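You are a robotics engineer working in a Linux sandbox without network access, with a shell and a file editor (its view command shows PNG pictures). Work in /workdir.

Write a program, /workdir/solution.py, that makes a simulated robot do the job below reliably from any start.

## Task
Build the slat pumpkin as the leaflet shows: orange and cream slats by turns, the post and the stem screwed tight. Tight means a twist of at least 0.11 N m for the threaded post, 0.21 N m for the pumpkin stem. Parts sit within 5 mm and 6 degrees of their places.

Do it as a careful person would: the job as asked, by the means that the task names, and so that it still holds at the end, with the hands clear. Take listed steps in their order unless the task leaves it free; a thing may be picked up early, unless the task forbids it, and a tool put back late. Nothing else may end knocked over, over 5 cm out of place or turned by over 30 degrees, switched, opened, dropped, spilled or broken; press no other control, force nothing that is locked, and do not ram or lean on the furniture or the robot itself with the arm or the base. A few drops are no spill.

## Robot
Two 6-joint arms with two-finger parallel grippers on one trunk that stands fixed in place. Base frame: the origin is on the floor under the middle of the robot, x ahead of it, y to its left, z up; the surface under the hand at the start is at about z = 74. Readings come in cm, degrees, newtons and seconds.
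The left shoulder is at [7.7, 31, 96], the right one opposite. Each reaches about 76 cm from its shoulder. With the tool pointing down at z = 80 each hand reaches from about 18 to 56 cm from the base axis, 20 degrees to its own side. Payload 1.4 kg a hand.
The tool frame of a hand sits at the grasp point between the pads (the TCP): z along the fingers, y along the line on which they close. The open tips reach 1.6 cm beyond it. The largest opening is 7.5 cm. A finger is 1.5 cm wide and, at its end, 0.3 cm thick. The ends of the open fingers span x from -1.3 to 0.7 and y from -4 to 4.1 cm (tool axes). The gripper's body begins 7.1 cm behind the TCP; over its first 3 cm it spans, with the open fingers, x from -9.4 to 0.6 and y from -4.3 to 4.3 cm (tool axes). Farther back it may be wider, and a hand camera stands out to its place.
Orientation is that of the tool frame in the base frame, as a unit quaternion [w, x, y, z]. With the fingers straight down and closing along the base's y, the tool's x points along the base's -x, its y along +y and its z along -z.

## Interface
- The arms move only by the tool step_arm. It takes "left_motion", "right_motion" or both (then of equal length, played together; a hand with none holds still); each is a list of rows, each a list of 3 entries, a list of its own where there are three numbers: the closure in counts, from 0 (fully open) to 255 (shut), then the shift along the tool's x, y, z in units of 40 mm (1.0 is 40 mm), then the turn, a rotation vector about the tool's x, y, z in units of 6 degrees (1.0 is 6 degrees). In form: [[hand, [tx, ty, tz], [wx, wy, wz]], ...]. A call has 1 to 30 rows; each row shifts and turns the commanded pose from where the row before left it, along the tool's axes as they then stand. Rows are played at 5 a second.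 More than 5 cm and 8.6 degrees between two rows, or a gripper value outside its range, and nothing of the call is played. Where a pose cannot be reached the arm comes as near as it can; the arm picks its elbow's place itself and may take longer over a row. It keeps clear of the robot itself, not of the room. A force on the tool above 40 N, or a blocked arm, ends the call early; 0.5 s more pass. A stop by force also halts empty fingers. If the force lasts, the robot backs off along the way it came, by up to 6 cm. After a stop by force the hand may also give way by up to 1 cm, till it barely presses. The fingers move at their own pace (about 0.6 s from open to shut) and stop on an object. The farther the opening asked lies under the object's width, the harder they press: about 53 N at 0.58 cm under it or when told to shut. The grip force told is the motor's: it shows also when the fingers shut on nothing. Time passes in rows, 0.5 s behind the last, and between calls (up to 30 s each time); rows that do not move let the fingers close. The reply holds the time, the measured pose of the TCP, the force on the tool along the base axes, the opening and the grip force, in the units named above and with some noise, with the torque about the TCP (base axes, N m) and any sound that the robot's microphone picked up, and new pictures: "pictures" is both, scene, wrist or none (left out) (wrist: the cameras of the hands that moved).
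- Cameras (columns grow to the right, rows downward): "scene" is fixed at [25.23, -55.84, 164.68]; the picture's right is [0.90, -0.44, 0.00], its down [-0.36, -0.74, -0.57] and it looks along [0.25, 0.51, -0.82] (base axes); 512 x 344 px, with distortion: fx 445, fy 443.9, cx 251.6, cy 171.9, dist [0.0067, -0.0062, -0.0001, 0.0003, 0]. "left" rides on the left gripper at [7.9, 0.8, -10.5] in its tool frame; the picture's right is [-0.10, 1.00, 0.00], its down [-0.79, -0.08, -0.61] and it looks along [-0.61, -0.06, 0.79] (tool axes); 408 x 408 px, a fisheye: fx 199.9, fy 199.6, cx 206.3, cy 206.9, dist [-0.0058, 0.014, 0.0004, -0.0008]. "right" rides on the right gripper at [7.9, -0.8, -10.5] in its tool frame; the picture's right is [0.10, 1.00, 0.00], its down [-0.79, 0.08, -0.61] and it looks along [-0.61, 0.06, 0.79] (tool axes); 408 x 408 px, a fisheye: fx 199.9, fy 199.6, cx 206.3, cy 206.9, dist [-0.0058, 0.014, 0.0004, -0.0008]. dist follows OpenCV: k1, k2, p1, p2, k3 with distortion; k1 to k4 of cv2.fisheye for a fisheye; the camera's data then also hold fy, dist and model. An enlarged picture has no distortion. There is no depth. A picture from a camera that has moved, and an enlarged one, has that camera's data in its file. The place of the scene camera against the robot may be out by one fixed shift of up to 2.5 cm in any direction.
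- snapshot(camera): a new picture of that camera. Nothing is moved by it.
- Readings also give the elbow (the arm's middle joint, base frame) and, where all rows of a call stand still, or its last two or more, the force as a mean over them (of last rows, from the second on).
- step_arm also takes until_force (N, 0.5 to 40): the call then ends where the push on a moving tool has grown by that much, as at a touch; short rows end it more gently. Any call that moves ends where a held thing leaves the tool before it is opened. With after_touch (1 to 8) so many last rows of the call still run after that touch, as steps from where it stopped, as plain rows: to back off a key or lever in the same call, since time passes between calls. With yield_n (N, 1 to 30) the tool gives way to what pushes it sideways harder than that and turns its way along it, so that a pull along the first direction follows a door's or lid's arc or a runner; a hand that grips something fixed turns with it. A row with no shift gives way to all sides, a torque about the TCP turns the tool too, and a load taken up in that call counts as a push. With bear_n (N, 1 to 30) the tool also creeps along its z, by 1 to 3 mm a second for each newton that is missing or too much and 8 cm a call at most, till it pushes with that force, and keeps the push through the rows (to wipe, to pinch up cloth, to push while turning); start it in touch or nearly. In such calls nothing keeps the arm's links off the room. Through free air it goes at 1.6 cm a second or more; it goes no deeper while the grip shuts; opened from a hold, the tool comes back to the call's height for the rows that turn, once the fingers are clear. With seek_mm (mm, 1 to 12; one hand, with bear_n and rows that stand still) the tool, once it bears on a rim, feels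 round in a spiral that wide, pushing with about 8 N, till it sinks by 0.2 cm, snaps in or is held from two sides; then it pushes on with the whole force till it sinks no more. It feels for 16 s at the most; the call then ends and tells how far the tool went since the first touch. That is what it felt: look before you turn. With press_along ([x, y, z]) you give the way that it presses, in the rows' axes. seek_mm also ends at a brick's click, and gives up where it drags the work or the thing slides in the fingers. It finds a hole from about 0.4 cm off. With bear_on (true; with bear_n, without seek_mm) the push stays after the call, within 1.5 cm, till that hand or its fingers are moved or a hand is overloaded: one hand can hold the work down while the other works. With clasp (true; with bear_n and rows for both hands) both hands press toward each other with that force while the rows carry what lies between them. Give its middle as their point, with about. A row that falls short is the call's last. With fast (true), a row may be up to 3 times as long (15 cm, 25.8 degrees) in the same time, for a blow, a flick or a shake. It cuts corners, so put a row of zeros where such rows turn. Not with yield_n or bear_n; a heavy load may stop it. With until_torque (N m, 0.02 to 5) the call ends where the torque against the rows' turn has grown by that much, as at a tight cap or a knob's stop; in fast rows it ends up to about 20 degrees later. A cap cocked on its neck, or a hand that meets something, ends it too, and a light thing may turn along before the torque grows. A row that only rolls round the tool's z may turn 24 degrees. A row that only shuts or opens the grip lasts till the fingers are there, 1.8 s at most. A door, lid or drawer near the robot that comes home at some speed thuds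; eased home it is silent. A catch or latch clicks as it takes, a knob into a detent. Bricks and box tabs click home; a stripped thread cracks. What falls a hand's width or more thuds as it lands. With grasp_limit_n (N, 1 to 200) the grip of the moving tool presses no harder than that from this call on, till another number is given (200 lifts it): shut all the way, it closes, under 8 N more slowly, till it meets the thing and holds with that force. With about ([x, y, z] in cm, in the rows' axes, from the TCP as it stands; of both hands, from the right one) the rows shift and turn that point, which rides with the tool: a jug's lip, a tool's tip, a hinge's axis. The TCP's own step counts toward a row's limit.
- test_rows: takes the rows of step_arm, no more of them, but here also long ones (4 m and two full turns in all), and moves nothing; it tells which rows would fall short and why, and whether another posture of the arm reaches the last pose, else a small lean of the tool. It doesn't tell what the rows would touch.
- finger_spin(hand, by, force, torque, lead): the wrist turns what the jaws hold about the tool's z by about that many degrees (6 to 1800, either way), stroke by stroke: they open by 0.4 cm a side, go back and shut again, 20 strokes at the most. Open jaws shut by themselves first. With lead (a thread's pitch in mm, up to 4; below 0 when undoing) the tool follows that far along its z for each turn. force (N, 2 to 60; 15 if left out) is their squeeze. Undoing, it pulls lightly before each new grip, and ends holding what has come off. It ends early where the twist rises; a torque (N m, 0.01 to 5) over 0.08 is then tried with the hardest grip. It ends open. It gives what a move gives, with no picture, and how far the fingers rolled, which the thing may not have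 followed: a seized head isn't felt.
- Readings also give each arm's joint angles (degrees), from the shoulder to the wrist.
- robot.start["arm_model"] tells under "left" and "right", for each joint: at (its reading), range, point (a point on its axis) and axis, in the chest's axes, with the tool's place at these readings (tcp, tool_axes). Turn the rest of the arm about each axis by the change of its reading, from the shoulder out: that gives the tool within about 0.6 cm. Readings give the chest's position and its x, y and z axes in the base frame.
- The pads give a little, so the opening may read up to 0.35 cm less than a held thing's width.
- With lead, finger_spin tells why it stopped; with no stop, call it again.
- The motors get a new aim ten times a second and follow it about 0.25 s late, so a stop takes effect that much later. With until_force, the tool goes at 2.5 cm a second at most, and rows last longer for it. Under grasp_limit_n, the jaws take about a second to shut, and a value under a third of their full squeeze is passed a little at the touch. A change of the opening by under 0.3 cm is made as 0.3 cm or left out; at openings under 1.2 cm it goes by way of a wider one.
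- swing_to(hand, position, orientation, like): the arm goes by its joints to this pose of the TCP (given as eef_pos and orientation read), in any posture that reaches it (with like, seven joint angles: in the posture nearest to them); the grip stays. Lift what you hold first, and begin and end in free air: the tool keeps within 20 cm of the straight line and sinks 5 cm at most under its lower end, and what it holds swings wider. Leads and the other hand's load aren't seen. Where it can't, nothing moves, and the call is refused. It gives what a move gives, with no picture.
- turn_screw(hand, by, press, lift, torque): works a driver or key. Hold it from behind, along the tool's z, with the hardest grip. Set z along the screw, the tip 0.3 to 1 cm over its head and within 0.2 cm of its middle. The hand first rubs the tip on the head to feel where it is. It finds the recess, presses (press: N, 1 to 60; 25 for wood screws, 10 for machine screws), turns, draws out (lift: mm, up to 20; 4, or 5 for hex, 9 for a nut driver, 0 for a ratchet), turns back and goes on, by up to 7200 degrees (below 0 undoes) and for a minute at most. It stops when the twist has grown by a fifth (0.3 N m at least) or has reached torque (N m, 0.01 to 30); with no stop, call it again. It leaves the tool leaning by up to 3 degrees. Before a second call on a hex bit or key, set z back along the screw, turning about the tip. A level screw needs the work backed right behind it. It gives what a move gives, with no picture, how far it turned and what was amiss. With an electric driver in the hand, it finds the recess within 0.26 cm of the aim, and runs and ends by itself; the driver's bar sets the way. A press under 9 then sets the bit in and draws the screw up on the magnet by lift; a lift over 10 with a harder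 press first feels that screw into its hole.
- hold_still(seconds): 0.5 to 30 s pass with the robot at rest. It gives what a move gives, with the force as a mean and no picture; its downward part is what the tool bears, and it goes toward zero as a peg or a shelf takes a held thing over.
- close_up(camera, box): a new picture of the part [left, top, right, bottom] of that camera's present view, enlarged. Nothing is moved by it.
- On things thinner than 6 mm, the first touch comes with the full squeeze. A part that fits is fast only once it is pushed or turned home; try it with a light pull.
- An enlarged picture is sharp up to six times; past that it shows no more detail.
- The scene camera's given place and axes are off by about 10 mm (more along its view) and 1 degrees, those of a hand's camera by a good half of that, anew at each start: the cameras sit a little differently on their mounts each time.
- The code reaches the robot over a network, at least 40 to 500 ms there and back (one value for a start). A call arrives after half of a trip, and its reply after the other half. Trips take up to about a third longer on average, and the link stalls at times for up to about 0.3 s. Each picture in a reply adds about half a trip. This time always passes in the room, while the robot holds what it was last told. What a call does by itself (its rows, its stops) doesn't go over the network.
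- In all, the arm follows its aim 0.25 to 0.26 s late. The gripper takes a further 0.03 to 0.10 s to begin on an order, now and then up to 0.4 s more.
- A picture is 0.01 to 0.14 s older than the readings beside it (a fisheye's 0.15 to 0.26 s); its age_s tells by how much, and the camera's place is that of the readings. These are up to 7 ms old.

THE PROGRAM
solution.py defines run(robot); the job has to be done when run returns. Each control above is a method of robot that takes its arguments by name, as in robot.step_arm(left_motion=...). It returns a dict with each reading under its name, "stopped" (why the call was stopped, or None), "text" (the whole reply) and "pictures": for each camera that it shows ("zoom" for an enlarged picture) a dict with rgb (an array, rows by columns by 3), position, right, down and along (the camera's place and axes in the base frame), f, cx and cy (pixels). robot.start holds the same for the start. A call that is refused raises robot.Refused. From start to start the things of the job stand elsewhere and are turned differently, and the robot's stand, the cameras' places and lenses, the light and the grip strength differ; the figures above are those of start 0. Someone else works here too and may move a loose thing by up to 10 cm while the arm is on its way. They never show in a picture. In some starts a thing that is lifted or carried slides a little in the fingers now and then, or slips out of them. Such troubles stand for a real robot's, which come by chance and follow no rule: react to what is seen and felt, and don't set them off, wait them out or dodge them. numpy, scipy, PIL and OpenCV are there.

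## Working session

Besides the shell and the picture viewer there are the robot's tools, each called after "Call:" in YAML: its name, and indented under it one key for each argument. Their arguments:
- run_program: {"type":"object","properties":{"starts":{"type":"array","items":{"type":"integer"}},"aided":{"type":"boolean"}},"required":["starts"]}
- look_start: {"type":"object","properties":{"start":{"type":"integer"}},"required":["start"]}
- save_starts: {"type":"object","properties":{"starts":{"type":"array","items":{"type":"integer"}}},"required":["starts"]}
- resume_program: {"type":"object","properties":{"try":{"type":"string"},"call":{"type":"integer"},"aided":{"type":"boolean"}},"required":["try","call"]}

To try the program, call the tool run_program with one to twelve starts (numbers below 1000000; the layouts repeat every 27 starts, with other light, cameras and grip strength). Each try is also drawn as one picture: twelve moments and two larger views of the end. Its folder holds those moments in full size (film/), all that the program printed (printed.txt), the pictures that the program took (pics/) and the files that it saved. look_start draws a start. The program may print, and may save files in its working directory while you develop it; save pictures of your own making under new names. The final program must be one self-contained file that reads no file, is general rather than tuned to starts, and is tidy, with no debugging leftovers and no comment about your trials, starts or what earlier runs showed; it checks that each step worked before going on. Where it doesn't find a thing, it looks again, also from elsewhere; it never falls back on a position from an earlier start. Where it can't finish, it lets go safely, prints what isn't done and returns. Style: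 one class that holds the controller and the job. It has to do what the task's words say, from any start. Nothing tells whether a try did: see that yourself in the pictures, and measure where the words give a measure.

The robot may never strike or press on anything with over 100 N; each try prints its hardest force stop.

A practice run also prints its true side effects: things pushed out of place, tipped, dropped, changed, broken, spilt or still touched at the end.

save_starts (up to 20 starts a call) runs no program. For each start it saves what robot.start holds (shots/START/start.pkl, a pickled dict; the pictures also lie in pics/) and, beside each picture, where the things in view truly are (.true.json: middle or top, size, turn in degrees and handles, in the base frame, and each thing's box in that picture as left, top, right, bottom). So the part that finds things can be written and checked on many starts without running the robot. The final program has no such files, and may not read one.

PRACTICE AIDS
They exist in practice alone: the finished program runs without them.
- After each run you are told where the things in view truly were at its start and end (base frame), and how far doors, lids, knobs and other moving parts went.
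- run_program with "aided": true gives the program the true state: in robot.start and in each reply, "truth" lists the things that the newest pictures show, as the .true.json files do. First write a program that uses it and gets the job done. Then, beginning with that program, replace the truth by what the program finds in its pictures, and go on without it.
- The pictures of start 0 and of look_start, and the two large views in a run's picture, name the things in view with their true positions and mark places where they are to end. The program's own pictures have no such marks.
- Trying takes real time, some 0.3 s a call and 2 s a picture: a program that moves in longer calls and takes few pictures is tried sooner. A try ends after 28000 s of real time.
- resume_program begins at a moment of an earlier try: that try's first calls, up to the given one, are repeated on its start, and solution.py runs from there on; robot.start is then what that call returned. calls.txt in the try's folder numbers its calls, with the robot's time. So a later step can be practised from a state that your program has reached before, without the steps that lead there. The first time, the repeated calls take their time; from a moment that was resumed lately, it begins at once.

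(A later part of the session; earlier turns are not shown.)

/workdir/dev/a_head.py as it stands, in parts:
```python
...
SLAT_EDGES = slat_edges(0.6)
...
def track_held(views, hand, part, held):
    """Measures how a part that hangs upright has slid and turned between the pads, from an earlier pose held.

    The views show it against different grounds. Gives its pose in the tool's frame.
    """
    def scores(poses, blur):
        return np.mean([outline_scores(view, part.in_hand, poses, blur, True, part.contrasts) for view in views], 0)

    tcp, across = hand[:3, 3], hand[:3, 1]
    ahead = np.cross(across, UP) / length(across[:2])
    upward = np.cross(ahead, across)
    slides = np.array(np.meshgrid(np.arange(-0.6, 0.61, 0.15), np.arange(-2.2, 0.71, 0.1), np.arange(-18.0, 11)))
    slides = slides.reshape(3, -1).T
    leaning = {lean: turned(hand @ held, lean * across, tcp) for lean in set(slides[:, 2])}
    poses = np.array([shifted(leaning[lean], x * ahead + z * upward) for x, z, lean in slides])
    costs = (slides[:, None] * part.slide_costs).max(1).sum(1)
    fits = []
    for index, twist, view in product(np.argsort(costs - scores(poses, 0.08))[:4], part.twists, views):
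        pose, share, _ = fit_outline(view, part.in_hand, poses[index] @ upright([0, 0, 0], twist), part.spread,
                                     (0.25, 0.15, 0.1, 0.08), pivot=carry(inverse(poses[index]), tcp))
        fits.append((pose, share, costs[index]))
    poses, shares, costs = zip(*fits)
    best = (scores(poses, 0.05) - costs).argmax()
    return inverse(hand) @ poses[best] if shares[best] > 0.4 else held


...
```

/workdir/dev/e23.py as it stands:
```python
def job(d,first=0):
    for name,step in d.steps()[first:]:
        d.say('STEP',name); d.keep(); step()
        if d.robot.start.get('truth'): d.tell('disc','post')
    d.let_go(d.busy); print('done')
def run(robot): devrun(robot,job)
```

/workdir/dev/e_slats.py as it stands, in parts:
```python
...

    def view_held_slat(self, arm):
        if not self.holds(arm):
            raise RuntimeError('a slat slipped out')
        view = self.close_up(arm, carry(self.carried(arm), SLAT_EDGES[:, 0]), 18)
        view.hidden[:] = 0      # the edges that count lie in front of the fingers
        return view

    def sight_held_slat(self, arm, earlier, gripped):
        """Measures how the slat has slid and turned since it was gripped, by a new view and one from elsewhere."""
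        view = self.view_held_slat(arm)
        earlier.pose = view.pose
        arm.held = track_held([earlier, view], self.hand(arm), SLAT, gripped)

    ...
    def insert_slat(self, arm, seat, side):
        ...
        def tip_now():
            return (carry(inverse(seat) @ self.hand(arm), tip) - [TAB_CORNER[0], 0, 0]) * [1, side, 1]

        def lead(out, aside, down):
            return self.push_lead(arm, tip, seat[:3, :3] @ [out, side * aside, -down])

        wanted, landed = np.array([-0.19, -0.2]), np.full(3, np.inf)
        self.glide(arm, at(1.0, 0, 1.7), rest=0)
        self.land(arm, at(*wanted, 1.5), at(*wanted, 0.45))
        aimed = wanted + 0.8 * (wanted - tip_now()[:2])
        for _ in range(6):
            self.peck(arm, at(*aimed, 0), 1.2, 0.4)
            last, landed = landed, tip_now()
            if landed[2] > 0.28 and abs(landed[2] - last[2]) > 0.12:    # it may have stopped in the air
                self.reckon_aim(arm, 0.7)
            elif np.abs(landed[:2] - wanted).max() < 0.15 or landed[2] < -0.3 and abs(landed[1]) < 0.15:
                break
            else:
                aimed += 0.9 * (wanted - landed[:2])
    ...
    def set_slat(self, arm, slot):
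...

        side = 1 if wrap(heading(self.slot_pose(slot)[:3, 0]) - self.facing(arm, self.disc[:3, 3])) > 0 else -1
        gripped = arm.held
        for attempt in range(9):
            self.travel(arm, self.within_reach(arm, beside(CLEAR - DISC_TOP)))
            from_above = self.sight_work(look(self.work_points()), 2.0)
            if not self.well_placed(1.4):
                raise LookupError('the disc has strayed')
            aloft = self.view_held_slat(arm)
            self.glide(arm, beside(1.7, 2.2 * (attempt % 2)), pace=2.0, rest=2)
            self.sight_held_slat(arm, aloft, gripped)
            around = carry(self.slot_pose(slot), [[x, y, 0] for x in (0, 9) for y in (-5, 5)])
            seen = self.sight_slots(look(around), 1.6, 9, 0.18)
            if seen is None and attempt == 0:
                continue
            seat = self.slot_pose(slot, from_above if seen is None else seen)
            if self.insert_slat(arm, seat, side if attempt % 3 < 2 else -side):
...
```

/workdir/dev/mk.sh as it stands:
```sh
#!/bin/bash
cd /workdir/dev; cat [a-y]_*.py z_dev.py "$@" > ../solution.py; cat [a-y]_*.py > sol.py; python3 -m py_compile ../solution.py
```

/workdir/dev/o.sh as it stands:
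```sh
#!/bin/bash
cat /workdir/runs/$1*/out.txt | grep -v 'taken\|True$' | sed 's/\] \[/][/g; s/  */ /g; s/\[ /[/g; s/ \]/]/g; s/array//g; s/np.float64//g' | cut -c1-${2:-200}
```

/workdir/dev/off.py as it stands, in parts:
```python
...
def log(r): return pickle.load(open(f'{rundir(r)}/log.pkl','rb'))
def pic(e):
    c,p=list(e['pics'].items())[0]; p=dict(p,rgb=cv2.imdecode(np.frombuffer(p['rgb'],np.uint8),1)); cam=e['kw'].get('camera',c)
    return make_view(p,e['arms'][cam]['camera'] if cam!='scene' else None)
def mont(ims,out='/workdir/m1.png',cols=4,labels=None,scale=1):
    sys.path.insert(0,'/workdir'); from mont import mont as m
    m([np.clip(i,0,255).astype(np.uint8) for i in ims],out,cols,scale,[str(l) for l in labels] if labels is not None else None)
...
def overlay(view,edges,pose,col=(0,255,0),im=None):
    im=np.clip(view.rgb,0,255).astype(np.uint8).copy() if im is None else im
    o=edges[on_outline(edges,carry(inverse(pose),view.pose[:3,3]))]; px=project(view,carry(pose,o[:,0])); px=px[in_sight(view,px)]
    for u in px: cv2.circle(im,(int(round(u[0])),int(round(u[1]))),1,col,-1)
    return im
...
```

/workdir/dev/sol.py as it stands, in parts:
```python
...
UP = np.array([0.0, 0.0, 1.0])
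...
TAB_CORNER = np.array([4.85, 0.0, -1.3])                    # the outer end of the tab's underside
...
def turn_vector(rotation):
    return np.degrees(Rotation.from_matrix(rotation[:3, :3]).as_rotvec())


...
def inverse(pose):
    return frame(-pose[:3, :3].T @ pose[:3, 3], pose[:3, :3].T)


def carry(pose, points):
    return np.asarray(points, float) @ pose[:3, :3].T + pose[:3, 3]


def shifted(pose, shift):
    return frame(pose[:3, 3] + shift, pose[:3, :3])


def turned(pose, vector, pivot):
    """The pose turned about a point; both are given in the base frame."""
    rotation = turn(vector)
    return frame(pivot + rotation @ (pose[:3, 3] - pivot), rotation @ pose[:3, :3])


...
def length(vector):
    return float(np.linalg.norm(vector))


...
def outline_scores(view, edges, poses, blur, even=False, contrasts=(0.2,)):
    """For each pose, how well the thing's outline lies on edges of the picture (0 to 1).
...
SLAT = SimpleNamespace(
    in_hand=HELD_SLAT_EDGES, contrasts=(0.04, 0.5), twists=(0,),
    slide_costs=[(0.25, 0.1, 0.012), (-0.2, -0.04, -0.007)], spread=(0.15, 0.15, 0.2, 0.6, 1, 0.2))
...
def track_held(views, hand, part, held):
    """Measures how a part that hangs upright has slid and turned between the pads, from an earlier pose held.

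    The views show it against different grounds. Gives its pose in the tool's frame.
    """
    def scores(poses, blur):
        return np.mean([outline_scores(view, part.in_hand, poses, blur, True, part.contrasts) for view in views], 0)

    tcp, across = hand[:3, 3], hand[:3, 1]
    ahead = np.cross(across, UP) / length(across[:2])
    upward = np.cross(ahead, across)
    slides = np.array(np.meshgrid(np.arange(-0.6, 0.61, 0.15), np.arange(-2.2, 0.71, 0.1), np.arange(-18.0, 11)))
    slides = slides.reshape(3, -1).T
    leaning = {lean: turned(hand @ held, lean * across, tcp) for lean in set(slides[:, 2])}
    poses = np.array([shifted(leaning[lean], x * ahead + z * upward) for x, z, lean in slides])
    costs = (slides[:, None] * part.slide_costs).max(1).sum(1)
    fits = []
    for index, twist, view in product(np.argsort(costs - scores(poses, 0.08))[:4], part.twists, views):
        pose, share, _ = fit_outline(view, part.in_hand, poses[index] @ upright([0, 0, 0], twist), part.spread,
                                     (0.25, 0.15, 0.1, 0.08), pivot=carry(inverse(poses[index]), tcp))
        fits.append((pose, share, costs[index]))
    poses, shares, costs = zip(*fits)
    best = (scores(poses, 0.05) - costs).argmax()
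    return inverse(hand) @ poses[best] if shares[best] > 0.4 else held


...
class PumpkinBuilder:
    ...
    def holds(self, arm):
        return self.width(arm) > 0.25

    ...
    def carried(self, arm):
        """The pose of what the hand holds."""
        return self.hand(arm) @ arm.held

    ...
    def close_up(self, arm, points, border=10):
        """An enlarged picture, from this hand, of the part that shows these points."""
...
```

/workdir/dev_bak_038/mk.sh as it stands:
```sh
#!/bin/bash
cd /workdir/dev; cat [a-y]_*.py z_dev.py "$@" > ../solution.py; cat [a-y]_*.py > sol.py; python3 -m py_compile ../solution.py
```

```bash
cd /workdir/dev; cat > t96.py <<'E'
from off import *
def case(r,n0,n1):
    L={e['n']:e for e in log(r)}; e=L[n1]; v=pic(e); v0=pic(L[n0]); v0.pose=v.pose
    return [v0,v], e['arms'][e['kw']['camera']]['hand'], e['held0']
ims=[]
for n0,n1 in ((438,440),(469,471),(495,497)):
    views,hand,held=case('044_start112',n0,n1); part=SLAT
    tcp, across = hand[:3, 3], hand[:3, 1]
    ahead = np.cross(across, UP) / length(across[:2]); upward = np.cross(ahead, across)
    slides = np.array(np.meshgrid(np.arange(-0.9, 0.91, 0.15), np.arange(-3.2, 0.71, 0.1), np.arange(-22.0, 11))).reshape(3, -1).T
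    leaning = {lean: turned(hand @ held, lean * across, tcp) for lean in set(slides[:, 2])}
    poses = np.array([shifted(leaning[lean], x * ahead + z * upward) for x, z, lean in slides])
    costs = (slides[:, None] * part.slide_costs).max(1).sum(1)
    sc=np.mean([outline_scores(view, part.in_hand, poses, 0.08, True, part.contrasts) for view in views], 0)
    print(n1); used=[]
    for i in np.argsort(-sc)[:3000]:
        if all(np.abs((slides[i]-u)/[0.45,0.5,3]).max()>1 for u in used):
            used.append(slides[i]); print('  ',slides[i],round(sc[i],2),round(costs[i],2),round(sc[i]-costs[i],2))
            if len(used)<3: ims.append(overlay(views[1],part.in_hand,poses[i],(0,255,255)))
            if len(used)>5: break
    i=(sc-costs).argmax(); print('  best',slides[i],sc[i],costs[i]); ims.append(overlay(views[1],part.in_hand,poses[i],(0,255,0)))
mont(ims,cols=3)
E
python3 t96.py
```

```text
440
   [ -0.3  -3.1 -16. ] 0.63 0.3 0.33
   [ -0.6  -2.5 -17. ] 0.61 0.34 0.27
   [ -0.15  -2.6  -14.  ] 0.6 0.23 0.37
   [ -0.3  -2.5 -21. ] 0.58 0.31 0.28
   [  0.15  -3.1  -13.  ] 0.58 0.25 0.32
   [  0.  -3. -20.] 0.56 0.26 0.3
  best [  0.   -2.8 -14. ] 0.6155243784671198 0.21000000000000002
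471
   [ 0.9 -0.5  4. ] 0.63 0.29 0.33
   [ -0.9  -2.1 -10. ] 0.6 0.33 0.27
   [-0.75 -2.7  -9.  ] 0.59 0.32 0.27
   [0.75 0.   3.  ] 0.58 0.22 0.35
   [ 0. -3. -4.] 0.56 0.15 0.41
   [ -0.9  -1.8 -19. ] 0.55 0.38 0.17
  best [ 0. -3. -4.] 0.5623181808967043 0.14800000000000002
497
   [-0.9 -2.7  1. ] 0.55 0.3 0.25
   [-0.9 -3.2  5. ] 0.52 0.37 0.16
   [-0.75 -2.1  -5.  ] 0.51 0.27 0.24
   [  0.  -1. -22.] 0.51 0.19 0.32
   [-0.45 -2.6  -4.  ] 0.5 0.22 0.28
   [ -0.15  -1.4  -17.  ] 0.5 0.2 0.3
  best [-0.15 -2.2  -2.  ] 0.4516480829792666 0.13199999999999995
```

View /workdir/m1.png

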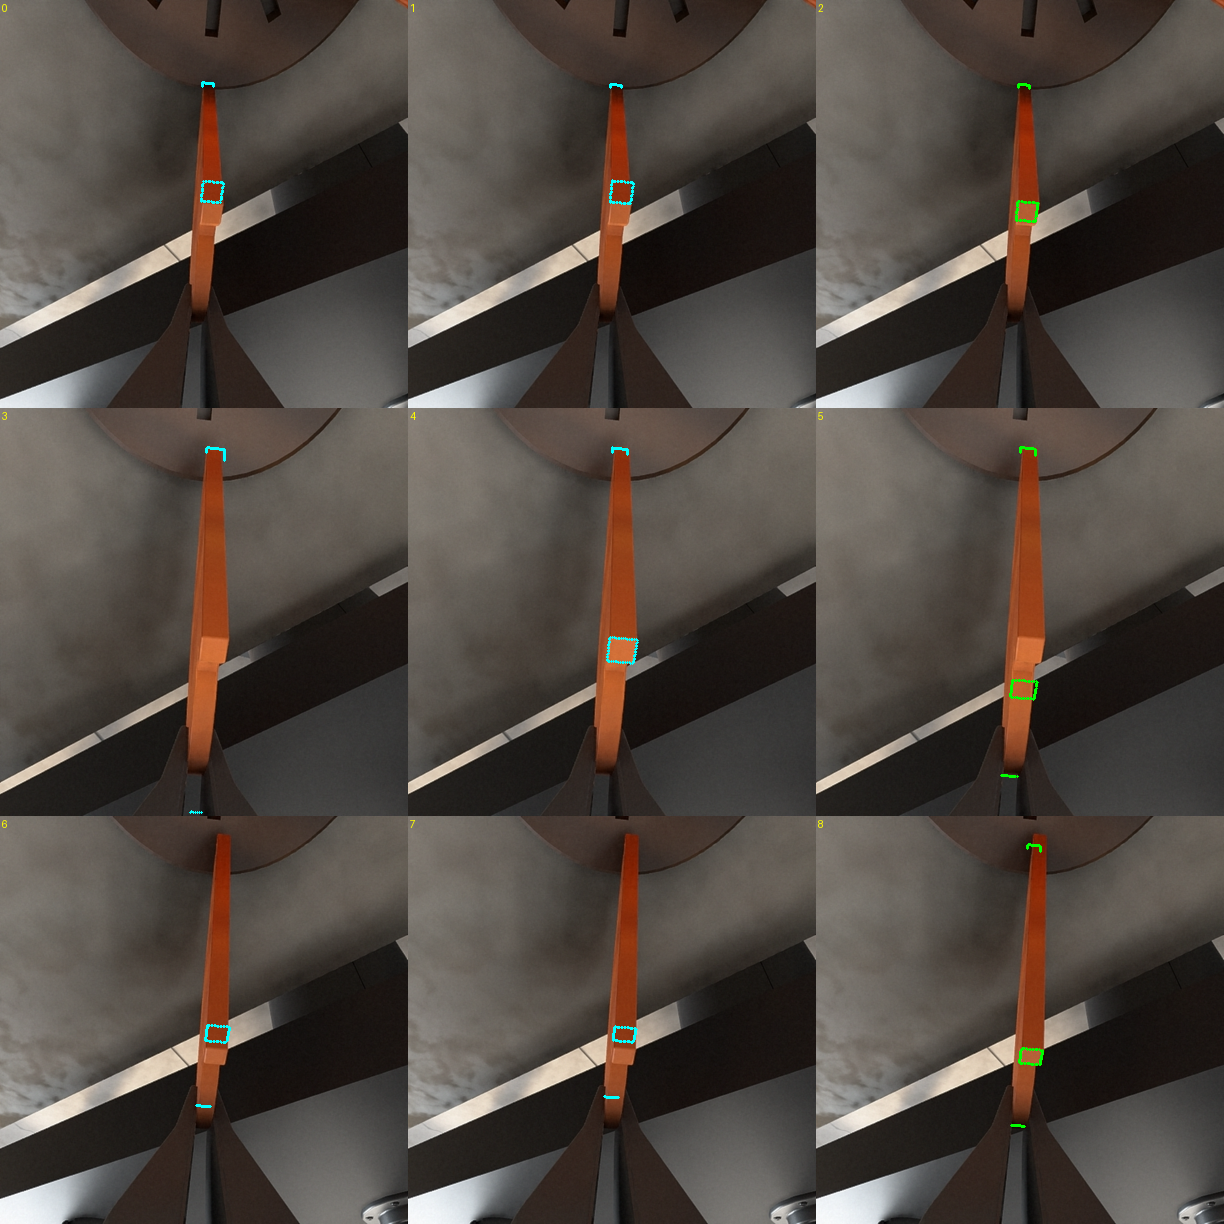

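```bash
cd /workdir/dev; grep -l "held2.pkl\|held.pkl" t*.py; ls -la held*.pkl; for f in $(grep -l "held2.pkl" t*.py); do echo "## $f"; head -30 $f; done | cut -c1-220 | head -90
```

```text
t51.py
t52.py
t79.py
t80.py
t81.py
t82.py
t83.py
t84.py
t85.py
-rw-r--r-- 1 agent agent 98355000 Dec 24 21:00 held.pkl
-rw-r--r-- 1 agent agent 53447391 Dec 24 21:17 held2.pkl
## t84.py
from off import *
import os
data=[]
for d in sorted(glob.glob('/workdir/runs/03[5-9]_start*')+glob.glob('/workdir/runs/04*_start*')):
    r=os.path.basename(d)
    if not os.path.exists(d+'/log.pkl'): continue
    L=log(r)
    for i,e in enumerate(L):
        for part in (POST,CAP,STEM):
          if 'fit2' in e and e['fit2'][0].shape==part.in_hand.shape and np.allclose(e['fit2'][0],part.in_hand,atol=0.01):
            ts=[t for t in e['reply'].get('truth') or L[i-1]['reply'].get('truth') or [] if part.name in t['name']]
            w=[x['reply'] for x in L[:i] if 'left_width' in x['reply']][-1][e['kw']['camera']+'_width']
            if ts: data.append(dict(r=r,n=e['n'],part=part.name,e={k:e[k] for k in('pics','kw','arms')},h0=e['held0'],P=e['fit2'][1],t=ts[0],width=w))
pickle.dump(data,open('held2.pkl','wb')); print(len(data))
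## t85.py
from t73 import *
from multiprocessing import Pool
data=pickle.load(open('held2.pkl','rb'))
def job(d):
    part=P[d['part']]; v=getview(d); hand=d['e']['arms'][d['e']['kw']['camera']]['hand']
    import time; t=time.process_time()
    N=hand@track_held([v],hand,part,d['h0']); t=time.process_time()-t
    C=[0,0,part.edges[:,0,2].max()/2]
    f=lambda Q: np.r_[carry(Q,C)-d['t']['centre'],np.degrees(np.arccos(Q[2,2]))]
    return N[:3,3]-d['P'][:3,3],f(d['P']),f(N),(hand@d['h0'])[:3,3]-N[:3,3],t
with Pool(2) as p: R=p.map(job,data)
print(len(data),'time',np.mean([r[4] for r in R]))
for d,r in zip(data,R):
    if length(r[0])>0.15 or length(r[3])>0.6: print(d['r'],d['n'],d['part'],'diff',r[0],'old',r[1],'new',r[2],d['t']['tilt'],'slid',r[3])
```

```bash
cd /workdir/dev; cat > t97.py <<'E'
from off import *
import sol, inspect, os
from multiprocessing import Pool
src=inspect.getsource(sol.track_held).replace('np.arange(-0.6, 0.61, 0.15), np.arange(-2.2, 0.71, 0.1), np.arange(-18.0, 11)','np.arange(-0.9, 0.76, 0.15), np.arange(-3.0, 0.71, 0.1), np.arange(-20.0, 11)').replace('track_held','track_new')
exec(src,sol.__dict__)
def job(r):
    L=log(r); out=[]
    for i,e in enumerate(L):
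        if 'fit2' in e and e['fit2'][0].shape==SLAT.in_hand.shape:
            e0=[x for x in L[:i] if x['pics']][-1]; v=pic(e); v0=pic(e0); v0.pose=v.pose
            hand=e['arms'][e['kw']['camera']]['hand']; held=e['held0']
            new=sol.track_new([v0,v],hand,SLAT,held); old=inverse(hand)@e['fit2'][1]
            f=lambda h:np.r_[carry(inverse(held)@h,TAB_CORNER)-TAB_CORNER,turn_vector(inverse(held)@h)[1]]
            out.append((r,e['n'],f(old),f(new)))
    return out
runs=[os.path.basename(d) for d in sorted(glob.glob('/workdir/runs/044_*')+glob.glob('/workdir/runs/039_*')) if os.path.exists(d+'/log.pkl')]
with Pool(2) as p: R=sum(p.map(job,runs,1),[])
print(len(R))
for r,n,a,b in R:
    if length((a-b)[:3])>0.15: print(r,n,a,b)
E
time timeout 570 python3 t97.py
```

```text
217
039_start60 631 [ 0.23 -0.04 -0.4  -0.94] [ 0.04 -0.05  0.05 -0.49]
044_start112 440 [  2.91  -0.08  -2.02 -14.88] [  2.98   0.03  -2.38 -13.96]
044_start112 471 [ 0.09 -0.12  0.44  1.96] [ 1.93  0.12 -2.77 -5.13]
044_start94 643 [ 0.66 -0.09 -1.72 -2.45] [ 0.42 -0.06 -1.17 -1.81]
real	8m21.138s
user	14m55.077s
sys	0m11.895s
```

```bash
cd /workdir/dev; for s in 94 107 134 114 121 124 110 111 112 113; do ./o.sh 044_start$s 200; done | python3 -c "
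import sys,re
L=sys.stdin.read().split('\n'); Z=[]
for i,l in enumerate(L):
    if ' disc ' in l and 'held' in L[i-1] and all(' . ' in L[i+k] for k in (1,2,3,4,5)):
        z=[float(re.findall(r'\. \[([^\]]*)\]',L[i+k])[0].split()[2]) for k in (1,2,3,5)]; Z.append(z)
import numpy as np
Z=np.array(Z); print(len(Z)); print(np.sort(Z,0)[-8:]); print(np.median(Z,0))
"
python3 - <<'E'
s=open('a_head.py').read()
old="    slides = np.array(np.meshgrid(np.arange(-0.6, 0.61, 0.15), np.arange(-2.2, 0.71, 0.1), np.arange(-18.0, 11)))"
assert old in s
s=s.replace(old,"    slides = np.array(np.meshgrid(np.arange(-0.9, 0.76, 0.15), np.arange(-3.0, 0.71, 0.1), np.arange(-20.0, 11)))")
open('a_head.py','w').write(s)
s=open('e_slats.py').read()
s=s.replace('''    def view_held_slat(self, arm):
        if not self.holds(arm):
            raise RuntimeError('a slat slipped out')
        view = self.close_up(arm, carry(self.carried(arm), SLAT_EDGES[:, 0]), 18)
''','''    def view_held_slat(self, arm, gripped):
        if not self.holds(arm):
            raise RuntimeError('a slat slipped out')
        points = [carry(self.hand(arm) @ held, SLAT_EDGES[:, 0]) for held in (gripped, arm.held)]
        view = self.close_up(arm, np.vstack(points), 18)
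''')
s=s.replace("view = self.view_held_slat(arm)","view = self.view_held_slat(arm, gripped)").replace("aloft = self.view_held_slat(arm)","aloft = self.view_held_slat(arm, gripped)")
open('e_slats.py','w').write(s)
E
grep -n view_held_slat *.py | grep -v '^sol\|^final\|^t[0-9]'
```

```text
105
[[1.7  1.49 0.78 0.19]
 [1.71 1.52 0.78 0.21]
 [1.71 1.56 0.8  0.23]
 [1.73 1.58 0.8  0.24]
 [1.74 1.6  0.82 0.27]
 [1.8  1.66 0.9  0.34]
 [1.81 1.71 1.   0.35]
 [2.93 2.89 2.74 2.64]]
[1.47 1.2  0.55 0.12]
e_slats.py:52:    def view_held_slat(self, arm, gripped):
e_slats.py:62:        view = self.view_held_slat(arm, gripped)
e_slats.py:138:            aloft = self.view_held_slat(arm, gripped)
```

```bash
cd /workdir/dev; python3 - <<'E'
s=open('e_slats.py').read()
old='''        aimed = wanted + 0.8 * (wanted - tip_now()[:2])
'''
s=s.replace(old,'''        if tip_now()[2] > 1.6:      # the slat hangs lower than it was seen to, and rests on the disc
            return False
'''+old)
open('e_slats.py','w').write(s)
E
./mk.sh e23.py; python3 - <<'E'
import numpy as np
print(*[np.round(np.asarray(x,float),1) for x in (3.33,40,np.array([1.,2,3]),np.True_,False)])
E
```

```text
3.3 40.0 [1. 2. 3.] 1.0 0.0
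```

Call:
run_program:
  starts: [94,107,114,121,124,161,141,148,120,116]

```text
start 94: the program ran to its end; ended at 1551 s after 927 calls; force stops 0; side effects: none; picture: runs/045_start94/film.png
truly, at the start (base frame, cm): slotted disc middle [50.9, -5.5, 75.8], turned -77.0 degrees; orange pumpkin slat middle [50.5, 28.7, 81.7], turned 0.0 degrees; cream pumpkin slat middle [50.5, 24.6, 81.7], turned 0.0 degrees; orange pumpkin slat middle [50.5, -26.4, 81.7], turned 0.0 degrees; cream pumpkin slat middle [50.5, 16.4, 81.7], turned 0.0 degrees; orange pumpkin slat middle [50.5, 20.5, 81.7], turned 0.0 degrees; cream pumpkin slat middle [50.5, -22.3, 81.7], turned 0.0 degrees; orange pumpkin slat middle [50.5, 12.3, 81.7], turned 0.0 degrees; cream pumpkin slat middle [50.5, -38.7, 81.7], turned 0.0 degrees; orange pumpkin slat middle [50.5, -34.6, 81.7], turned 0.0 degrees; cream pumpkin slat middle [50.5, -30.5, 81.7], turned 0.0 degrees; leaf cap middle [67.6, -6.2, 75.1], turned -89.0 degrees; threaded post middle [62.5, 15.0, 82.2], turned -90.0 degrees; pumpkin stem middle [65.1, 4.7, 76.4], turned -45.0 degrees; bow tie joiner middle [45.5, 41.9, 75.6], turned -90.0 degrees; bow tie joiner middle [45.5, 48.3, 75.6], turned -90.0 degrees
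truly, at the end (base frame, cm): slotted disc middle [28.8, 1.0, 75.8], turned -128.0 degrees; orange pumpkin slat middle [32.0, 5.1, 82.1], turned 52.0 degrees; cream pumpkin slat middle [33.8, 2.4, 82.1], turned 16.0 degrees; orange pumpkin slat middle [25.9, 5.4, 82.1], turned 124.0 degrees; cream pumpkin slat middle [31.7, -3.3, 82.1], turned -55.0 degrees; orange pumpkin slat middle [33.7, -0.8, 82.1], turned -20.0 degrees; cream pumpkin slat middle [29.0, 6.3, 82.1], turned 88.0 degrees; orange pumpkin slat middle [28.6, -4.2, 82.1], turned -92.0 degrees; cream pumpkin slat middle [25.6, -3.1, 82.1], turned -128.0 degrees; orange pumpkin slat middle [23.8, -0.4, 82.1], turned -164.0 degrees; cream pumpkin slat middle [23.9, 2.8, 82.1], turned 160.0 degrees; leaf cap middle [28.7, 1.0, 89.5], turned -56.0 degrees; threaded post middle [28.8, 1.0, 84.1], turned -123.0 degrees; pumpkin stem middle [28.8, 1.0, 93.0], turned 47.0 degrees; bow tie joiner middle [45.5, 41.9, 75.6], turned -90.0 degrees; bow tie joiner middle [45.5, 48.3, 75.6], turned -90.0 degrees
done

start 107: the program ran to its end; ended at 1736 s after 865 calls; force stops 0; side effects: none; picture: runs/045_start107/film.png
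truly, at the start (base frame, cm): slotted disc middle [45.8, 3.0, 75.8], turned -136.0 degrees; orange pumpkin slat middle [50.5, 38.7, 81.7], turned 0.0 degrees; cream pumpkin slat middle [50.5, 34.6, 81.7], turned 0.0 degrees; orange pumpkin slat middle [50.5, -16.4, 81.7], turned 0.0 degrees; cream pumpkin slat middle [50.5, 26.4, 81.7], turned 0.0 degrees; orange pumpkin slat middle [50.5, 30.5, 81.7], turned 0.0 degrees; cream pumpkin slat middle [50.5, -12.3, 81.7], turned 0.0 degrees; orange pumpkin slat middle [50.5, 22.3, 81.7], turned 0.0 degrees; cream pumpkin slat middle [50.5, -28.7, 81.7], turned 0.0 degrees; orange pumpkin slat middle [50.5, -24.6, 81.7], turned 0.0 degrees; cream pumpkin slat middle [50.5, -20.5, 81.7], turned 0.0 degrees; leaf cap middle [65.9, -1.7, 75.1], turned 93.0 degrees; threaded post middle [62.5, 25.0, 82.2], turned -90.0 degrees; pumpkin stem middle [62.9, 14.9, 76.4], turned -73.0 degrees; bow tie joiner middle [45.5, 51.9, 75.6], turned -90.0 degrees; bow tie joiner middle [45.5, 58.3, 75.6], turned -90.0 degrees
truly, at the end (base frame, cm): slotted disc middle [28.8, 0.9, 75.8], turned 49.0 degrees; orange pumpkin slat middle [26.0, 5.4, 82.1], turned 122.0 degrees; cream pumpkin slat middle [33.8, 2.2, 82.1], turned 13.0 degrees; orange pumpkin slat middle [23.7, -0.3, 82.1], turned -166.0 degrees; cream pumpkin slat middle [31.5, -3.5, 82.1], turned -58.0 degrees; orange pumpkin slat middle [32.1, 4.9, 82.1], turned 50.0 degrees; cream pumpkin slat middle [29.1, 6.1, 82.1], turned 86.0 degrees; orange pumpkin slat middle [33.6, -1.0, 82.1], turned -22.0 degrees; cream pumpkin slat middle [25.4, -3.0, 82.1], turned -130.0 degrees; orange pumpkin slat middle [28.4, -4.2, 82.1], turned -94.0 degrees; cream pumpkin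 slat middle [23.9, 3.0, 82.1], turned 158.0 degrees; leaf cap middle [28.8, 0.9, 89.5], turned -168.0 degrees; threaded post middle [28.8, 0.9, 84.1], turned 103.0 degrees; pumpkin stem middle [28.7, 0.9, 93.0], turned 21.0 degrees; cone pick middle [22.5, -61.5, 78.1], turned -90.0 degrees; rose pick middle [30.8, -61.4, 77.0], turned -90.0 degrees
done

start 114: the program ran to its end; ended at 1494 s after 902 calls; force stops 0; side effects: none; picture: runs/045_start114/film.png
truly, at the start (base frame, cm): slotted disc middle [43.0, 1.2, 75.8], turned -70.0 degrees; orange pumpkin slat middle [50.5, 28.7, 81.7], turned 0.0 degrees; cream pumpkin slat middle [50.5, 24.6, 81.7], turned 0.0 degrees; orange pumpkin slat middle [50.5, -26.4, 81.7], turned 0.0 degrees; cream pumpkin slat middle [50.5, 16.4, 81.7], turned 0.0 degrees; orange pumpkin slat middle [50.5, 20.5, 81.7], turned 0.0 degrees; cream pumpkin slat middle [50.5, -22.3, 81.7], turned 0.0 degrees; orange pumpkin slat middle [50.5, 12.3, 81.7], turned 0.0 degrees; cream pumpkin slat middle [50.5, -38.7, 81.7], turned 0.0 degrees; orange pumpkin slat middle [50.5, -34.6, 81.7], turned 0.0 degrees; cream pumpkin slat middle [50.5, -30.5, 81.7], turned 0.0 degrees; leaf cap middle [72.0, -34.8, 75.1], turned 134.0 degrees; threaded post middle [62.5, 15.0, 82.2], turned -90.0 degrees; pumpkin stem middle [64.7, -4.6, 76.4], turned 166.0 degrees; cone pick middle [22.5, -71.5, 78.1], turned -90.0 degrees; bow tie joiner middle [45.5, 41.9, 75.6], turned -90.0 degrees
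truly, at the end (base frame, cm): slotted disc middle [27.5, -0.4, 75.8], turned -48.0 degrees; orange pumpkin slat middle [31.0, -4.3, 82.1], turned -48.0 degrees; cream pumpkin slat middle [22.7, -2.5, 82.1], turned -156.0 degrees; orange pumpkin slat middle [32.2, 1.7, 82.1], turned 24.0 degrees; cream pumpkin slat middle [24.0, 3.5, 82.1], turned 132.0 degrees; orange pumpkin slat middle [24.9, -4.9, 82.1], turned -120.0 degrees; cream pumpkin slat middle [28.0, -5.6, 82.1], turned -83.0 degrees; orange pumpkin slat middle [22.4, 0.7, 82.1], turned 168.0 degrees; cream pumpkin slat middle [30.1, 4.1, 82.1], turned 60.0 degrees; orange pumpkin slat middle [26.9, 4.8, 82.1], turned 96.0 degrees; cream pumpkin slat middle [32.5, -1.5, 82.1], turned -12.0 degrees; leaf cap middle [27.5, -0.5, 89.5], turned 132.0 degrees; threaded post middle [27.5, -0.4, 84.1], turned -49.0 degrees; pumpkin stem middle [27.5, -0.4, 93.0], turned 144.0 degrees; bow tie joiner middle [45.5, 41.9, 75.6], turned -90.0 degrees; bow tie joiner middle [45.5, 48.3, 75.6], turned -90.0 degrees
done

start 121: the program ran to its end; ended at 1558 s after 873 calls; force stops 0; side effects: none; picture: runs/045_start121/film.png
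truly, at the start (base frame, cm): slotted disc middle [50.9, -5.5, 75.8], turned -77.0 degrees; orange pumpkin slat middle [50.5, 28.7, 81.7], turned 0.0 degrees; cream pumpkin slat middle [50.5, 24.6, 81.7], turned 0.0 degrees; orange pumpkin slat middle [50.5, -26.4, 81.7], turned 0.0 degrees; cream pumpkin slat middle [50.5, 16.4, 81.7], turned 0.0 degrees; orange pumpkin slat middle [50.5, 20.5, 81.7], turned 0.0 degrees; cream pumpkin slat middle [50.5, -22.3, 81.7], turned 0.0 degrees; orange pumpkin slat middle [50.5, 12.3, 81.7], turned 0.0 degrees; cream pumpkin slat middle [50.5, -38.7, 81.7], turned 0.0 degrees; orange pumpkin slat middle [50.5, -34.6, 81.7], turned 0.0 degrees; cream pumpkin slat middle [50.5, -30.5, 81.7], turned 0.0 degrees; leaf cap middle [67.6, -6.2, 75.1], turned -89.0 degrees; threaded post middle [62.5, 15.0, 82.2], turned -90.0 degrees; pumpkin stem middle [65.1, 4.7, 76.4], turned -45.0 degrees; bow tie joiner middle [45.5, 41.9, 75.6], turned -90.0 degrees; bow tie joiner middle [45.5, 48.3, 75.6], turned -90.0 degrees
truly, at the end (base frame, cm): slotted disc middle [28.4, 0.9, 75.8], turned -50.0 degrees; orange pumpkin slat middle [31.7, -3.1, 82.1], turned -50.0 degrees; cream pumpkin slat middle [23.5, -1.1, 82.1], turned -158.0 degrees; orange pumpkin slat middle [33.2, 2.9, 82.1], turned 23.0 degrees; cream pumpkin slat middle [25.0, 4.8, 82.1], turned 131.0 degrees; orange pumpkin slat middle [25.6, -3.6, 82.1], turned -122.0 degrees; cream pumpkin slat middle [28.8, -4.3, 82.1], turned -85.0 degrees; orange pumpkin slat middle [23.3, 2.1, 82.1], turned 167.0 degrees; cream pumpkin slat middle [31.1, 5.3, 82.1], turned 58.0 degrees; orange pumpkin slat middle [27.9, 6.1, 82.1], turned 95.0 degrees; cream pumpkin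 slat middle [33.4, -0.3, 82.1], turned -13.0 degrees; leaf cap middle [28.4, 0.9, 89.5], turned 165.0 degrees; threaded post middle [28.4, 0.9, 84.1], turned -44.0 degrees; pumpkin stem middle [28.4, 0.9, 93.0], turned -128.0 degrees; bow tie joiner middle [45.5, 41.9, 75.6], turned -90.0 degrees; bow tie joiner middle [45.5, 48.3, 75.6], turned -90.0 degrees
done

start 124: the program ran to its end; ended at 1659 s after 848 calls; force stops 0; side effects: none; picture: runs/045_start124/film.png
truly, at the start (base frame, cm): slotted disc middle [51.2, 4.4, 75.8], turned 180.0 degrees; orange pumpkin slat middle [50.5, 38.7, 81.7], turned 0.0 degrees; cream pumpkin slat middle [50.5, 34.6, 81.7], turned 0.0 degrees; orange pumpkin slat middle [50.5, -16.4, 81.7], turned 0.0 degrees; cream pumpkin slat middle [50.5, 26.4, 81.7], turned 0.0 degrees; orange pumpkin slat middle [50.5, 30.5, 81.7], turned 0.0 degrees; cream pumpkin slat middle [50.5, -12.3, 81.7], turned 0.0 degrees; orange pumpkin slat middle [50.5, 22.3, 81.7], turned 0.0 degrees; cream pumpkin slat middle [50.5, -28.7, 81.7], turned 0.0 degrees; orange pumpkin slat middle [50.5, -24.6, 81.7], turned 0.0 degrees; cream pumpkin slat middle [50.5, -20.5, 81.7], turned 0.0 degrees; leaf cap middle [65.4, -4.0, 75.1], turned -110.0 degrees; threaded post middle [62.5, 25.0, 82.2], turned -90.0 degrees; pumpkin stem middle [57.5, 17.2, 76.4], turned 177.0 degrees; cone pick middle [22.5, -61.5, 78.1], turned -90.0 degrees; rose pick middle [30.8, -61.4, 77.0], turned -90.0 degrees
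truly, at the end (base frame, cm): slotted disc middle [28.9, 0.8, 75.8], turned 11.0 degrees; orange pumpkin slat middle [26.3, 5.4, 82.1], turned 119.0 degrees; cream pumpkin slat middle [34.0, 1.8, 82.1], turned 11.0 degrees; orange pumpkin slat middle [23.7, -0.1, 82.1], turned -170.0 degrees; cream pumpkin slat middle [31.4, -3.7, 82.1], turned -61.0 degrees; orange pumpkin slat middle [32.4, 4.6, 82.1], turned 47.0 degrees; cream pumpkin slat middle [29.5, 6.0, 82.1], turned 83.0 degrees; orange pumpkin slat middle [33.6, -1.4, 82.1], turned -25.0 degrees; cream pumpkin slat middle [25.3, -3.0, 82.1], turned -133.0 degrees; orange pumpkin slat middle [28.2, -4.3, 82.1], turned -98.0 degrees; cream pumpkin slat middle [24.1, 3.1, 82.1], turned 155.0 degrees; leaf cap middle [28.8, 0.8, 89.5], turned -61.0 degrees; threaded post middle [28.9, 0.8, 84.1], turned 108.0 degrees; pumpkin stem middle [28.9, 0.8, 93.0], turned -103.0 degrees; cone pick middle [22.5, -61.5, 78.1], turned -90.0 degrees; rose pick middle [30.8, -61.4, 77.0], turned -90.0 degrees
done

start 161: the program ran to its end; ended at 1569 s after 953 calls; force stops 0; side effects: none; picture: runs/045_start161/film.png
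truly, at the start (base frame, cm): slotted disc middle [45.8, 3.0, 75.8], turned -136.0 degrees; orange pumpkin slat middle [50.5, 38.7, 81.7], turned 0.0 degrees; cream pumpkin slat middle [50.5, 34.6, 81.7], turned 0.0 degrees; orange pumpkin slat middle [50.5, -16.4, 81.7], turned 0.0 degrees; cream pumpkin slat middle [50.5, 26.4, 81.7], turned 0.0 degrees; orange pumpkin slat middle [50.5, 30.5, 81.7], turned 0.0 degrees; cream pumpkin slat middle [50.5, -12.3, 81.7], turned 0.0 degrees; orange pumpkin slat middle [50.5, 22.3, 81.7], turned 0.0 degrees; cream pumpkin slat middle [50.5, -28.7, 81.7], turned 0.0 degrees; orange pumpkin slat middle [50.5, -24.6, 81.7], turned 0.0 degrees; cream pumpkin slat middle [50.5, -20.5, 81.7], turned 0.0 degrees; leaf cap middle [65.9, -1.7, 75.1], turned 93.0 degrees; threaded post middle [62.5, 25.0, 82.2], turned -90.0 degrees; pumpkin stem middle [62.9, 14.9, 76.4], turned -73.0 degrees; cone pick middle [22.5, -61.5, 78.1], turned -90.0 degrees; rose pick middle [30.8, -61.4, 77.0], turned -90.0 degrees
truly, at the end (base frame, cm): slotted disc middle [28.8, 0.7, 75.8], turned 78.0 degrees; orange pumpkin slat middle [33.3, -1.9, 82.1], turned -30.0 degrees; cream pumpkin slat middle [24.8, -2.7, 82.1], turned -139.0 degrees; orange pumpkin slat middle [32.7, 4.2, 82.1], turned 42.0 degrees; cream pumpkin slat middle [24.3, 3.3, 82.1], turned 151.0 degrees; orange pumpkin slat middle [27.7, -4.3, 82.1], turned -102.0 degrees; cream pumpkin slat middle [30.9, -4.0, 82.1], turned -66.0 degrees; orange pumpkin slat middle [23.6, 0.2, 82.1], turned -174.0 degrees; cream pumpkin slat middle [29.9, 5.8, 82.1], turned 78.0 degrees; orange pumpkin slat middle [26.6, 5.5, 82.1], turned 114.0 degrees; cream pumpkin slat middle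 [33.9, 1.2, 82.1], turned 6.0 degrees; leaf cap middle [28.8, 0.8, 89.5], turned 41.0 degrees; threaded post middle [28.8, 0.7, 84.1], turned 129.0 degrees; pumpkin stem middle [28.8, 0.7, 93.0], turned -145.0 degrees; cone pick middle [22.5, -61.5, 78.1], turned -90.0 degrees; rose pick middle [30.8, -61.4, 77.0], turned -90.0 degrees
done

start 141: the program ran to its end; ended at 1621 s after 885 calls; force stops 0; side effects: none; picture: runs/045_start141/film.png
truly, at the start (base frame, cm): slotted disc middle [43.0, 1.2, 75.8], turned -70.0 degrees; orange pumpkin slat middle [50.5, 28.7, 81.7], turned 0.0 degrees; cream pumpkin slat middle [50.5, 24.6, 81.7], turned 0.0 degrees; orange pumpkin slat middle [50.5, -26.4, 81.7], turned 0.0 degrees; cream pumpkin slat middle [50.5, 16.4, 81.7], turned 0.0 degrees; orange pumpkin slat middle [50.5, 20.5, 81.7], turned 0.0 degrees; cream pumpkin slat middle [50.5, -22.3, 81.7], turned 0.0 degrees; orange pumpkin slat middle [50.5, 12.3, 81.7], turned 0.0 degrees; cream pumpkin slat middle [50.5, -38.7, 81.7], turned 0.0 degrees; orange pumpkin slat middle [50.5, -34.6, 81.7], turned 0.0 degrees; cream pumpkin slat middle [50.5, -30.5, 81.7], turned 0.0 degrees; leaf cap middle [72.0, -34.8, 75.1], turned 134.0 degrees; threaded post middle [62.5, 15.0, 82.2], turned -90.0 degrees; pumpkin stem middle [64.7, -4.6, 76.4], turned 166.0 degrees; bow tie joiner middle [45.5, 41.9, 75.6], turned -90.0 degrees; bow tie joiner middle [45.5, 48.3, 75.6], turned -90.0 degrees
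truly, at the end (base frame, cm): slotted disc middle [27.1, -0.1, 75.8], turned -50.0 degrees; orange pumpkin slat middle [30.4, -4.1, 82.1], turned -50.0 degrees; cream pumpkin slat middle [22.2, -2.0, 82.1], turned -158.0 degrees; orange pumpkin slat middle [31.9, 1.9, 82.1], turned 22.0 degrees; cream pumpkin slat middle [23.7, 3.9, 82.1], turned 130.0 degrees; orange pumpkin slat middle [24.3, -4.5, 82.1], turned -121.0 degrees; cream pumpkin slat middle [27.5, -5.3, 82.1], turned -85.0 degrees; orange pumpkin slat middle [22.0, 1.2, 82.1], turned 167.0 degrees; cream pumpkin slat middle [29.8, 4.4, 82.1], turned 58.0 degrees; orange pumpkin slat middle [26.7, 5.1, 82.1], turned 94.0 degrees; cream pumpkin slat middle [32.1, -1.3, 82.1], turned -14.0 degrees; leaf cap middle [27.1, -0.1, 89.5], turned 129.0 degrees; threaded post middle [27.1, -0.1, 84.1], turned -51.0 degrees; pumpkin stem middle [27.1, -0.1, 93.0], turned 143.0 degrees; bow tie joiner middle [45.5, 41.9, 75.6], turned -90.0 degrees; bow tie joiner middle [45.5, 48.3, 75.6], turned -90.0 degrees
done

start 148: the program ran to its end; ended at 1523 s after 848 calls; force stops 0; side effects: none; picture: runs/045_start148/film.png
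truly, at the start (base frame, cm): slotted disc middle [50.9, -5.5, 75.8], turned -77.0 degrees; orange pumpkin slat middle [50.5, 28.7, 81.7], turned 0.0 degrees; cream pumpkin slat middle [50.5, 24.6, 81.7], turned 0.0 degrees; orange pumpkin slat middle [50.5, -26.4, 81.7], turned 0.0 degrees; cream pumpkin slat middle [50.5, 16.4, 81.7], turned 0.0 degrees; orange pumpkin slat middle [50.5, 20.5, 81.7], turned 0.0 degrees; cream pumpkin slat middle [50.5, -22.3, 81.7], turned 0.0 degrees; orange pumpkin slat middle [50.5, 12.3, 81.7], turned 0.0 degrees; cream pumpkin slat middle [50.5, -38.7, 81.7], turned 0.0 degrees; orange pumpkin slat middle [50.5, -34.6, 81.7], turned 0.0 degrees; cream pumpkin slat middle [50.5, -30.5, 81.7], turned 0.0 degrees; leaf cap middle [67.6, -6.2, 75.1], turned -89.0 degrees; threaded post middle [62.5, 15.0, 82.2], turned -90.0 degrees; pumpkin stem middle [65.1, 4.7, 76.4], turned -45.0 degrees; bow tie joiner middle [45.5, 41.9, 75.6], turned -90.0 degrees; bow tie joiner middle [45.5, 48.3, 75.6], turned -90.0 degrees
truly, at the end (base frame, cm): slotted disc middle [28.2, 0.8, 75.8], turned 57.0 degrees; orange pumpkin slat middle [25.4, -3.6, 82.1], turned -123.0 degrees; cream pumpkin slat middle [23.4, -1.1, 82.1], turned -159.0 degrees; orange pumpkin slat middle [31.5, -3.3, 82.1], turned -51.0 degrees; cream pumpkin slat middle [24.9, 4.8, 82.1], turned 130.0 degrees; orange pumpkin slat middle [23.2, 2.1, 82.1], turned 165.0 degrees; cream pumpkin slat middle [28.5, -4.4, 82.1], turned -86.0 degrees; orange pumpkin slat middle [28.0, 6.0, 82.1], turned 93.0 degrees; cream pumpkin slat middle [31.1, 5.1, 82.1], turned 57.0 degrees; orange pumpkin slat middle [33.1, 2.6, 82.1], turned 21.0 degrees; cream pumpkin slat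 middle [33.2, -0.6, 82.1], turned -15.0 degrees; leaf cap middle [28.3, 0.8, 89.5], turned 130.0 degrees; threaded post middle [28.2, 0.8, 84.1], turned 61.0 degrees; pumpkin stem middle [28.2, 0.8, 93.0], turned -131.0 degrees; bow tie joiner middle [45.5, 41.9, 75.6], turned -90.0 degrees; bow tie joiner middle [45.5, 48.3, 75.6], turned -90.0 degrees
done

start 120: the program ran to its end; ended at 1676 s after 879 calls; force stops 0; side effects: none; picture: runs/045_start120/film.png
truly, at the start (base frame, cm): slotted disc middle [46.5, 8.1, 75.8], turned -18.0 degrees; orange pumpkin slat middle [50.5, 38.7, 81.7], turned 0.0 degrees; cream pumpkin slat middle [50.5, 34.6, 81.7], turned 0.0 degrees; orange pumpkin slat middle [50.5, -16.4, 81.7], turned 0.0 degrees; cream pumpkin slat middle [50.5, 26.4, 81.7], turned 0.0 degrees; orange pumpkin slat middle [50.5, 30.5, 81.7], turned 0.0 degrees; cream pumpkin slat middle [50.5, -12.3, 81.7], turned 0.0 degrees; orange pumpkin slat middle [50.5, 22.3, 81.7], turned 0.0 degrees; cream pumpkin slat middle [50.5, -28.7, 81.7], turned 0.0 degrees; orange pumpkin slat middle [50.5, -24.6, 81.7], turned 0.0 degrees; cream pumpkin slat middle [50.5, -20.5, 81.7], turned 0.0 degrees; leaf cap middle [63.2, -3.1, 75.1], turned 117.0 degrees; threaded post middle [62.5, 25.0, 82.2], turned -90.0 degrees; pumpkin stem middle [63.3, 14.4, 76.4], turned 31.0 degrees; bow tie joiner middle [45.5, 51.9, 75.6], turned -90.0 degrees; bow tie joiner middle [45.5, 58.3, 75.6], turned -90.0 degrees
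truly, at the end (base frame, cm): slotted disc middle [28.6, 0.9, 75.8], turned -10.0 degrees; orange pumpkin slat middle [32.3, -2.8, 82.1], turned -45.0 degrees; cream pumpkin slat middle [24.0, -1.4, 82.1], turned -154.0 degrees; orange pumpkin slat middle [33.3, 3.2, 82.1], turned 27.0 degrees; cream pumpkin slat middle [25.0, 4.6, 82.1], turned 135.0 degrees; orange pumpkin slat middle [26.2, -3.7, 82.1], turned -117.0 degrees; cream pumpkin slat middle [29.4, -4.3, 82.1], turned -81.0 degrees; orange pumpkin slat middle [23.5, 1.8, 82.1], turned 171.0 degrees; cream pumpkin slat middle [31.1, 5.5, 82.1], turned 62.0 degrees; orange pumpkin slat middle [27.9, 6.0, 82.1], turned 98.0 degrees; cream pumpkin slat middle [33.8, 0.0, 82.1], turned -9.0 degrees; leaf cap middle [28.7, 0.9, 89.5], turned 62.0 degrees; threaded post middle [28.6, 0.9, 84.1], turned -76.0 degrees; pumpkin stem middle [28.6, 0.9, 93.0], turned -54.0 degrees; cone pick middle [22.5, -61.5, 78.1], turned -90.0 degrees; rose pick middle [30.8, -61.4, 77.0], turned -90.0 degrees
done

start 116: the program ran to its end; ended at 1776 s after 884 calls; force stops 0; side effects: none; picture: runs/045_start116/film.png
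truly, at the start (base frame, cm): slotted disc middle [42.5, 11.7, 75.8], turned -76.0 degrees; orange pumpkin slat middle [50.5, 38.7, 81.7], turned 0.0 degrees; cream pumpkin slat middle [50.5, 34.6, 81.7], turned 0.0 degrees; orange pumpkin slat middle [50.5, -16.4, 81.7], turned 0.0 degrees; cream pumpkin slat middle [50.5, 26.4, 81.7], turned 0.0 degrees; orange pumpkin slat middle [50.5, 30.5, 81.7], turned 0.0 degrees; cream pumpkin slat middle [50.5, -12.3, 81.7], turned 0.0 degrees; orange pumpkin slat middle [50.5, 22.3, 81.7], turned 0.0 degrees; cream pumpkin slat middle [50.5, -28.7, 81.7], turned 0.0 degrees; orange pumpkin slat middle [50.5, -24.6, 81.7], turned 0.0 degrees; cream pumpkin slat middle [50.5, -20.5, 81.7], turned 0.0 degrees; leaf cap middle [66.8, -24.7, 75.1], turned 96.0 degrees; threaded post middle [62.5, 25.0, 82.2], turned -90.0 degrees; pumpkin stem middle [57.3, -1.2, 76.4], turned -130.0 degrees; cone pick middle [22.5, -61.5, 78.1], turned -90.0 degrees; rose pick middle [30.8, -61.4, 77.0], turned -90.0 degrees
truly, at the end (base frame, cm): slotted disc middle [27.7, -0.5, 75.8], turned -123.0 degrees; orange pumpkin slat middle [24.9, -5.0, 82.1], turned -123.0 degrees; cream pumpkin slat middle [22.9, -2.4, 82.1], turned -159.0 degrees; orange pumpkin slat middle [31.0, -4.6, 82.1], turned -50.0 degrees; cream pumpkin slat middle [24.4, 3.5, 82.1], turned 130.0 degrees; orange pumpkin slat middle [22.7, 0.8, 82.1], turned 165.0 degrees; cream pumpkin slat middle [28.0, -5.8, 82.1], turned -86.0 degrees; orange pumpkin slat middle [27.4, 4.7, 82.1], turned 94.0 degrees; cream pumpkin slat middle [30.5, 3.9, 82.1], turned 58.0 degrees; orange pumpkin slat middle [32.6, 1.4, 82.1], turned 22.0 degrees; cream pumpkin slat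 middle [32.8, -1.8, 82.1], turned -14.0 degrees; leaf cap middle [27.7, -0.6, 89.5], turned -15.0 degrees; threaded post middle [27.7, -0.5, 84.1], turned -128.0 degrees; pumpkin stem middle [27.7, -0.5, 93.0], turned -160.0 degrees; cone pick middle [22.5, -61.5, 78.1], turned -90.0 degrees; rose pick middle [30.8, -61.4, 77.0], turned -90.0 degrees
done
```

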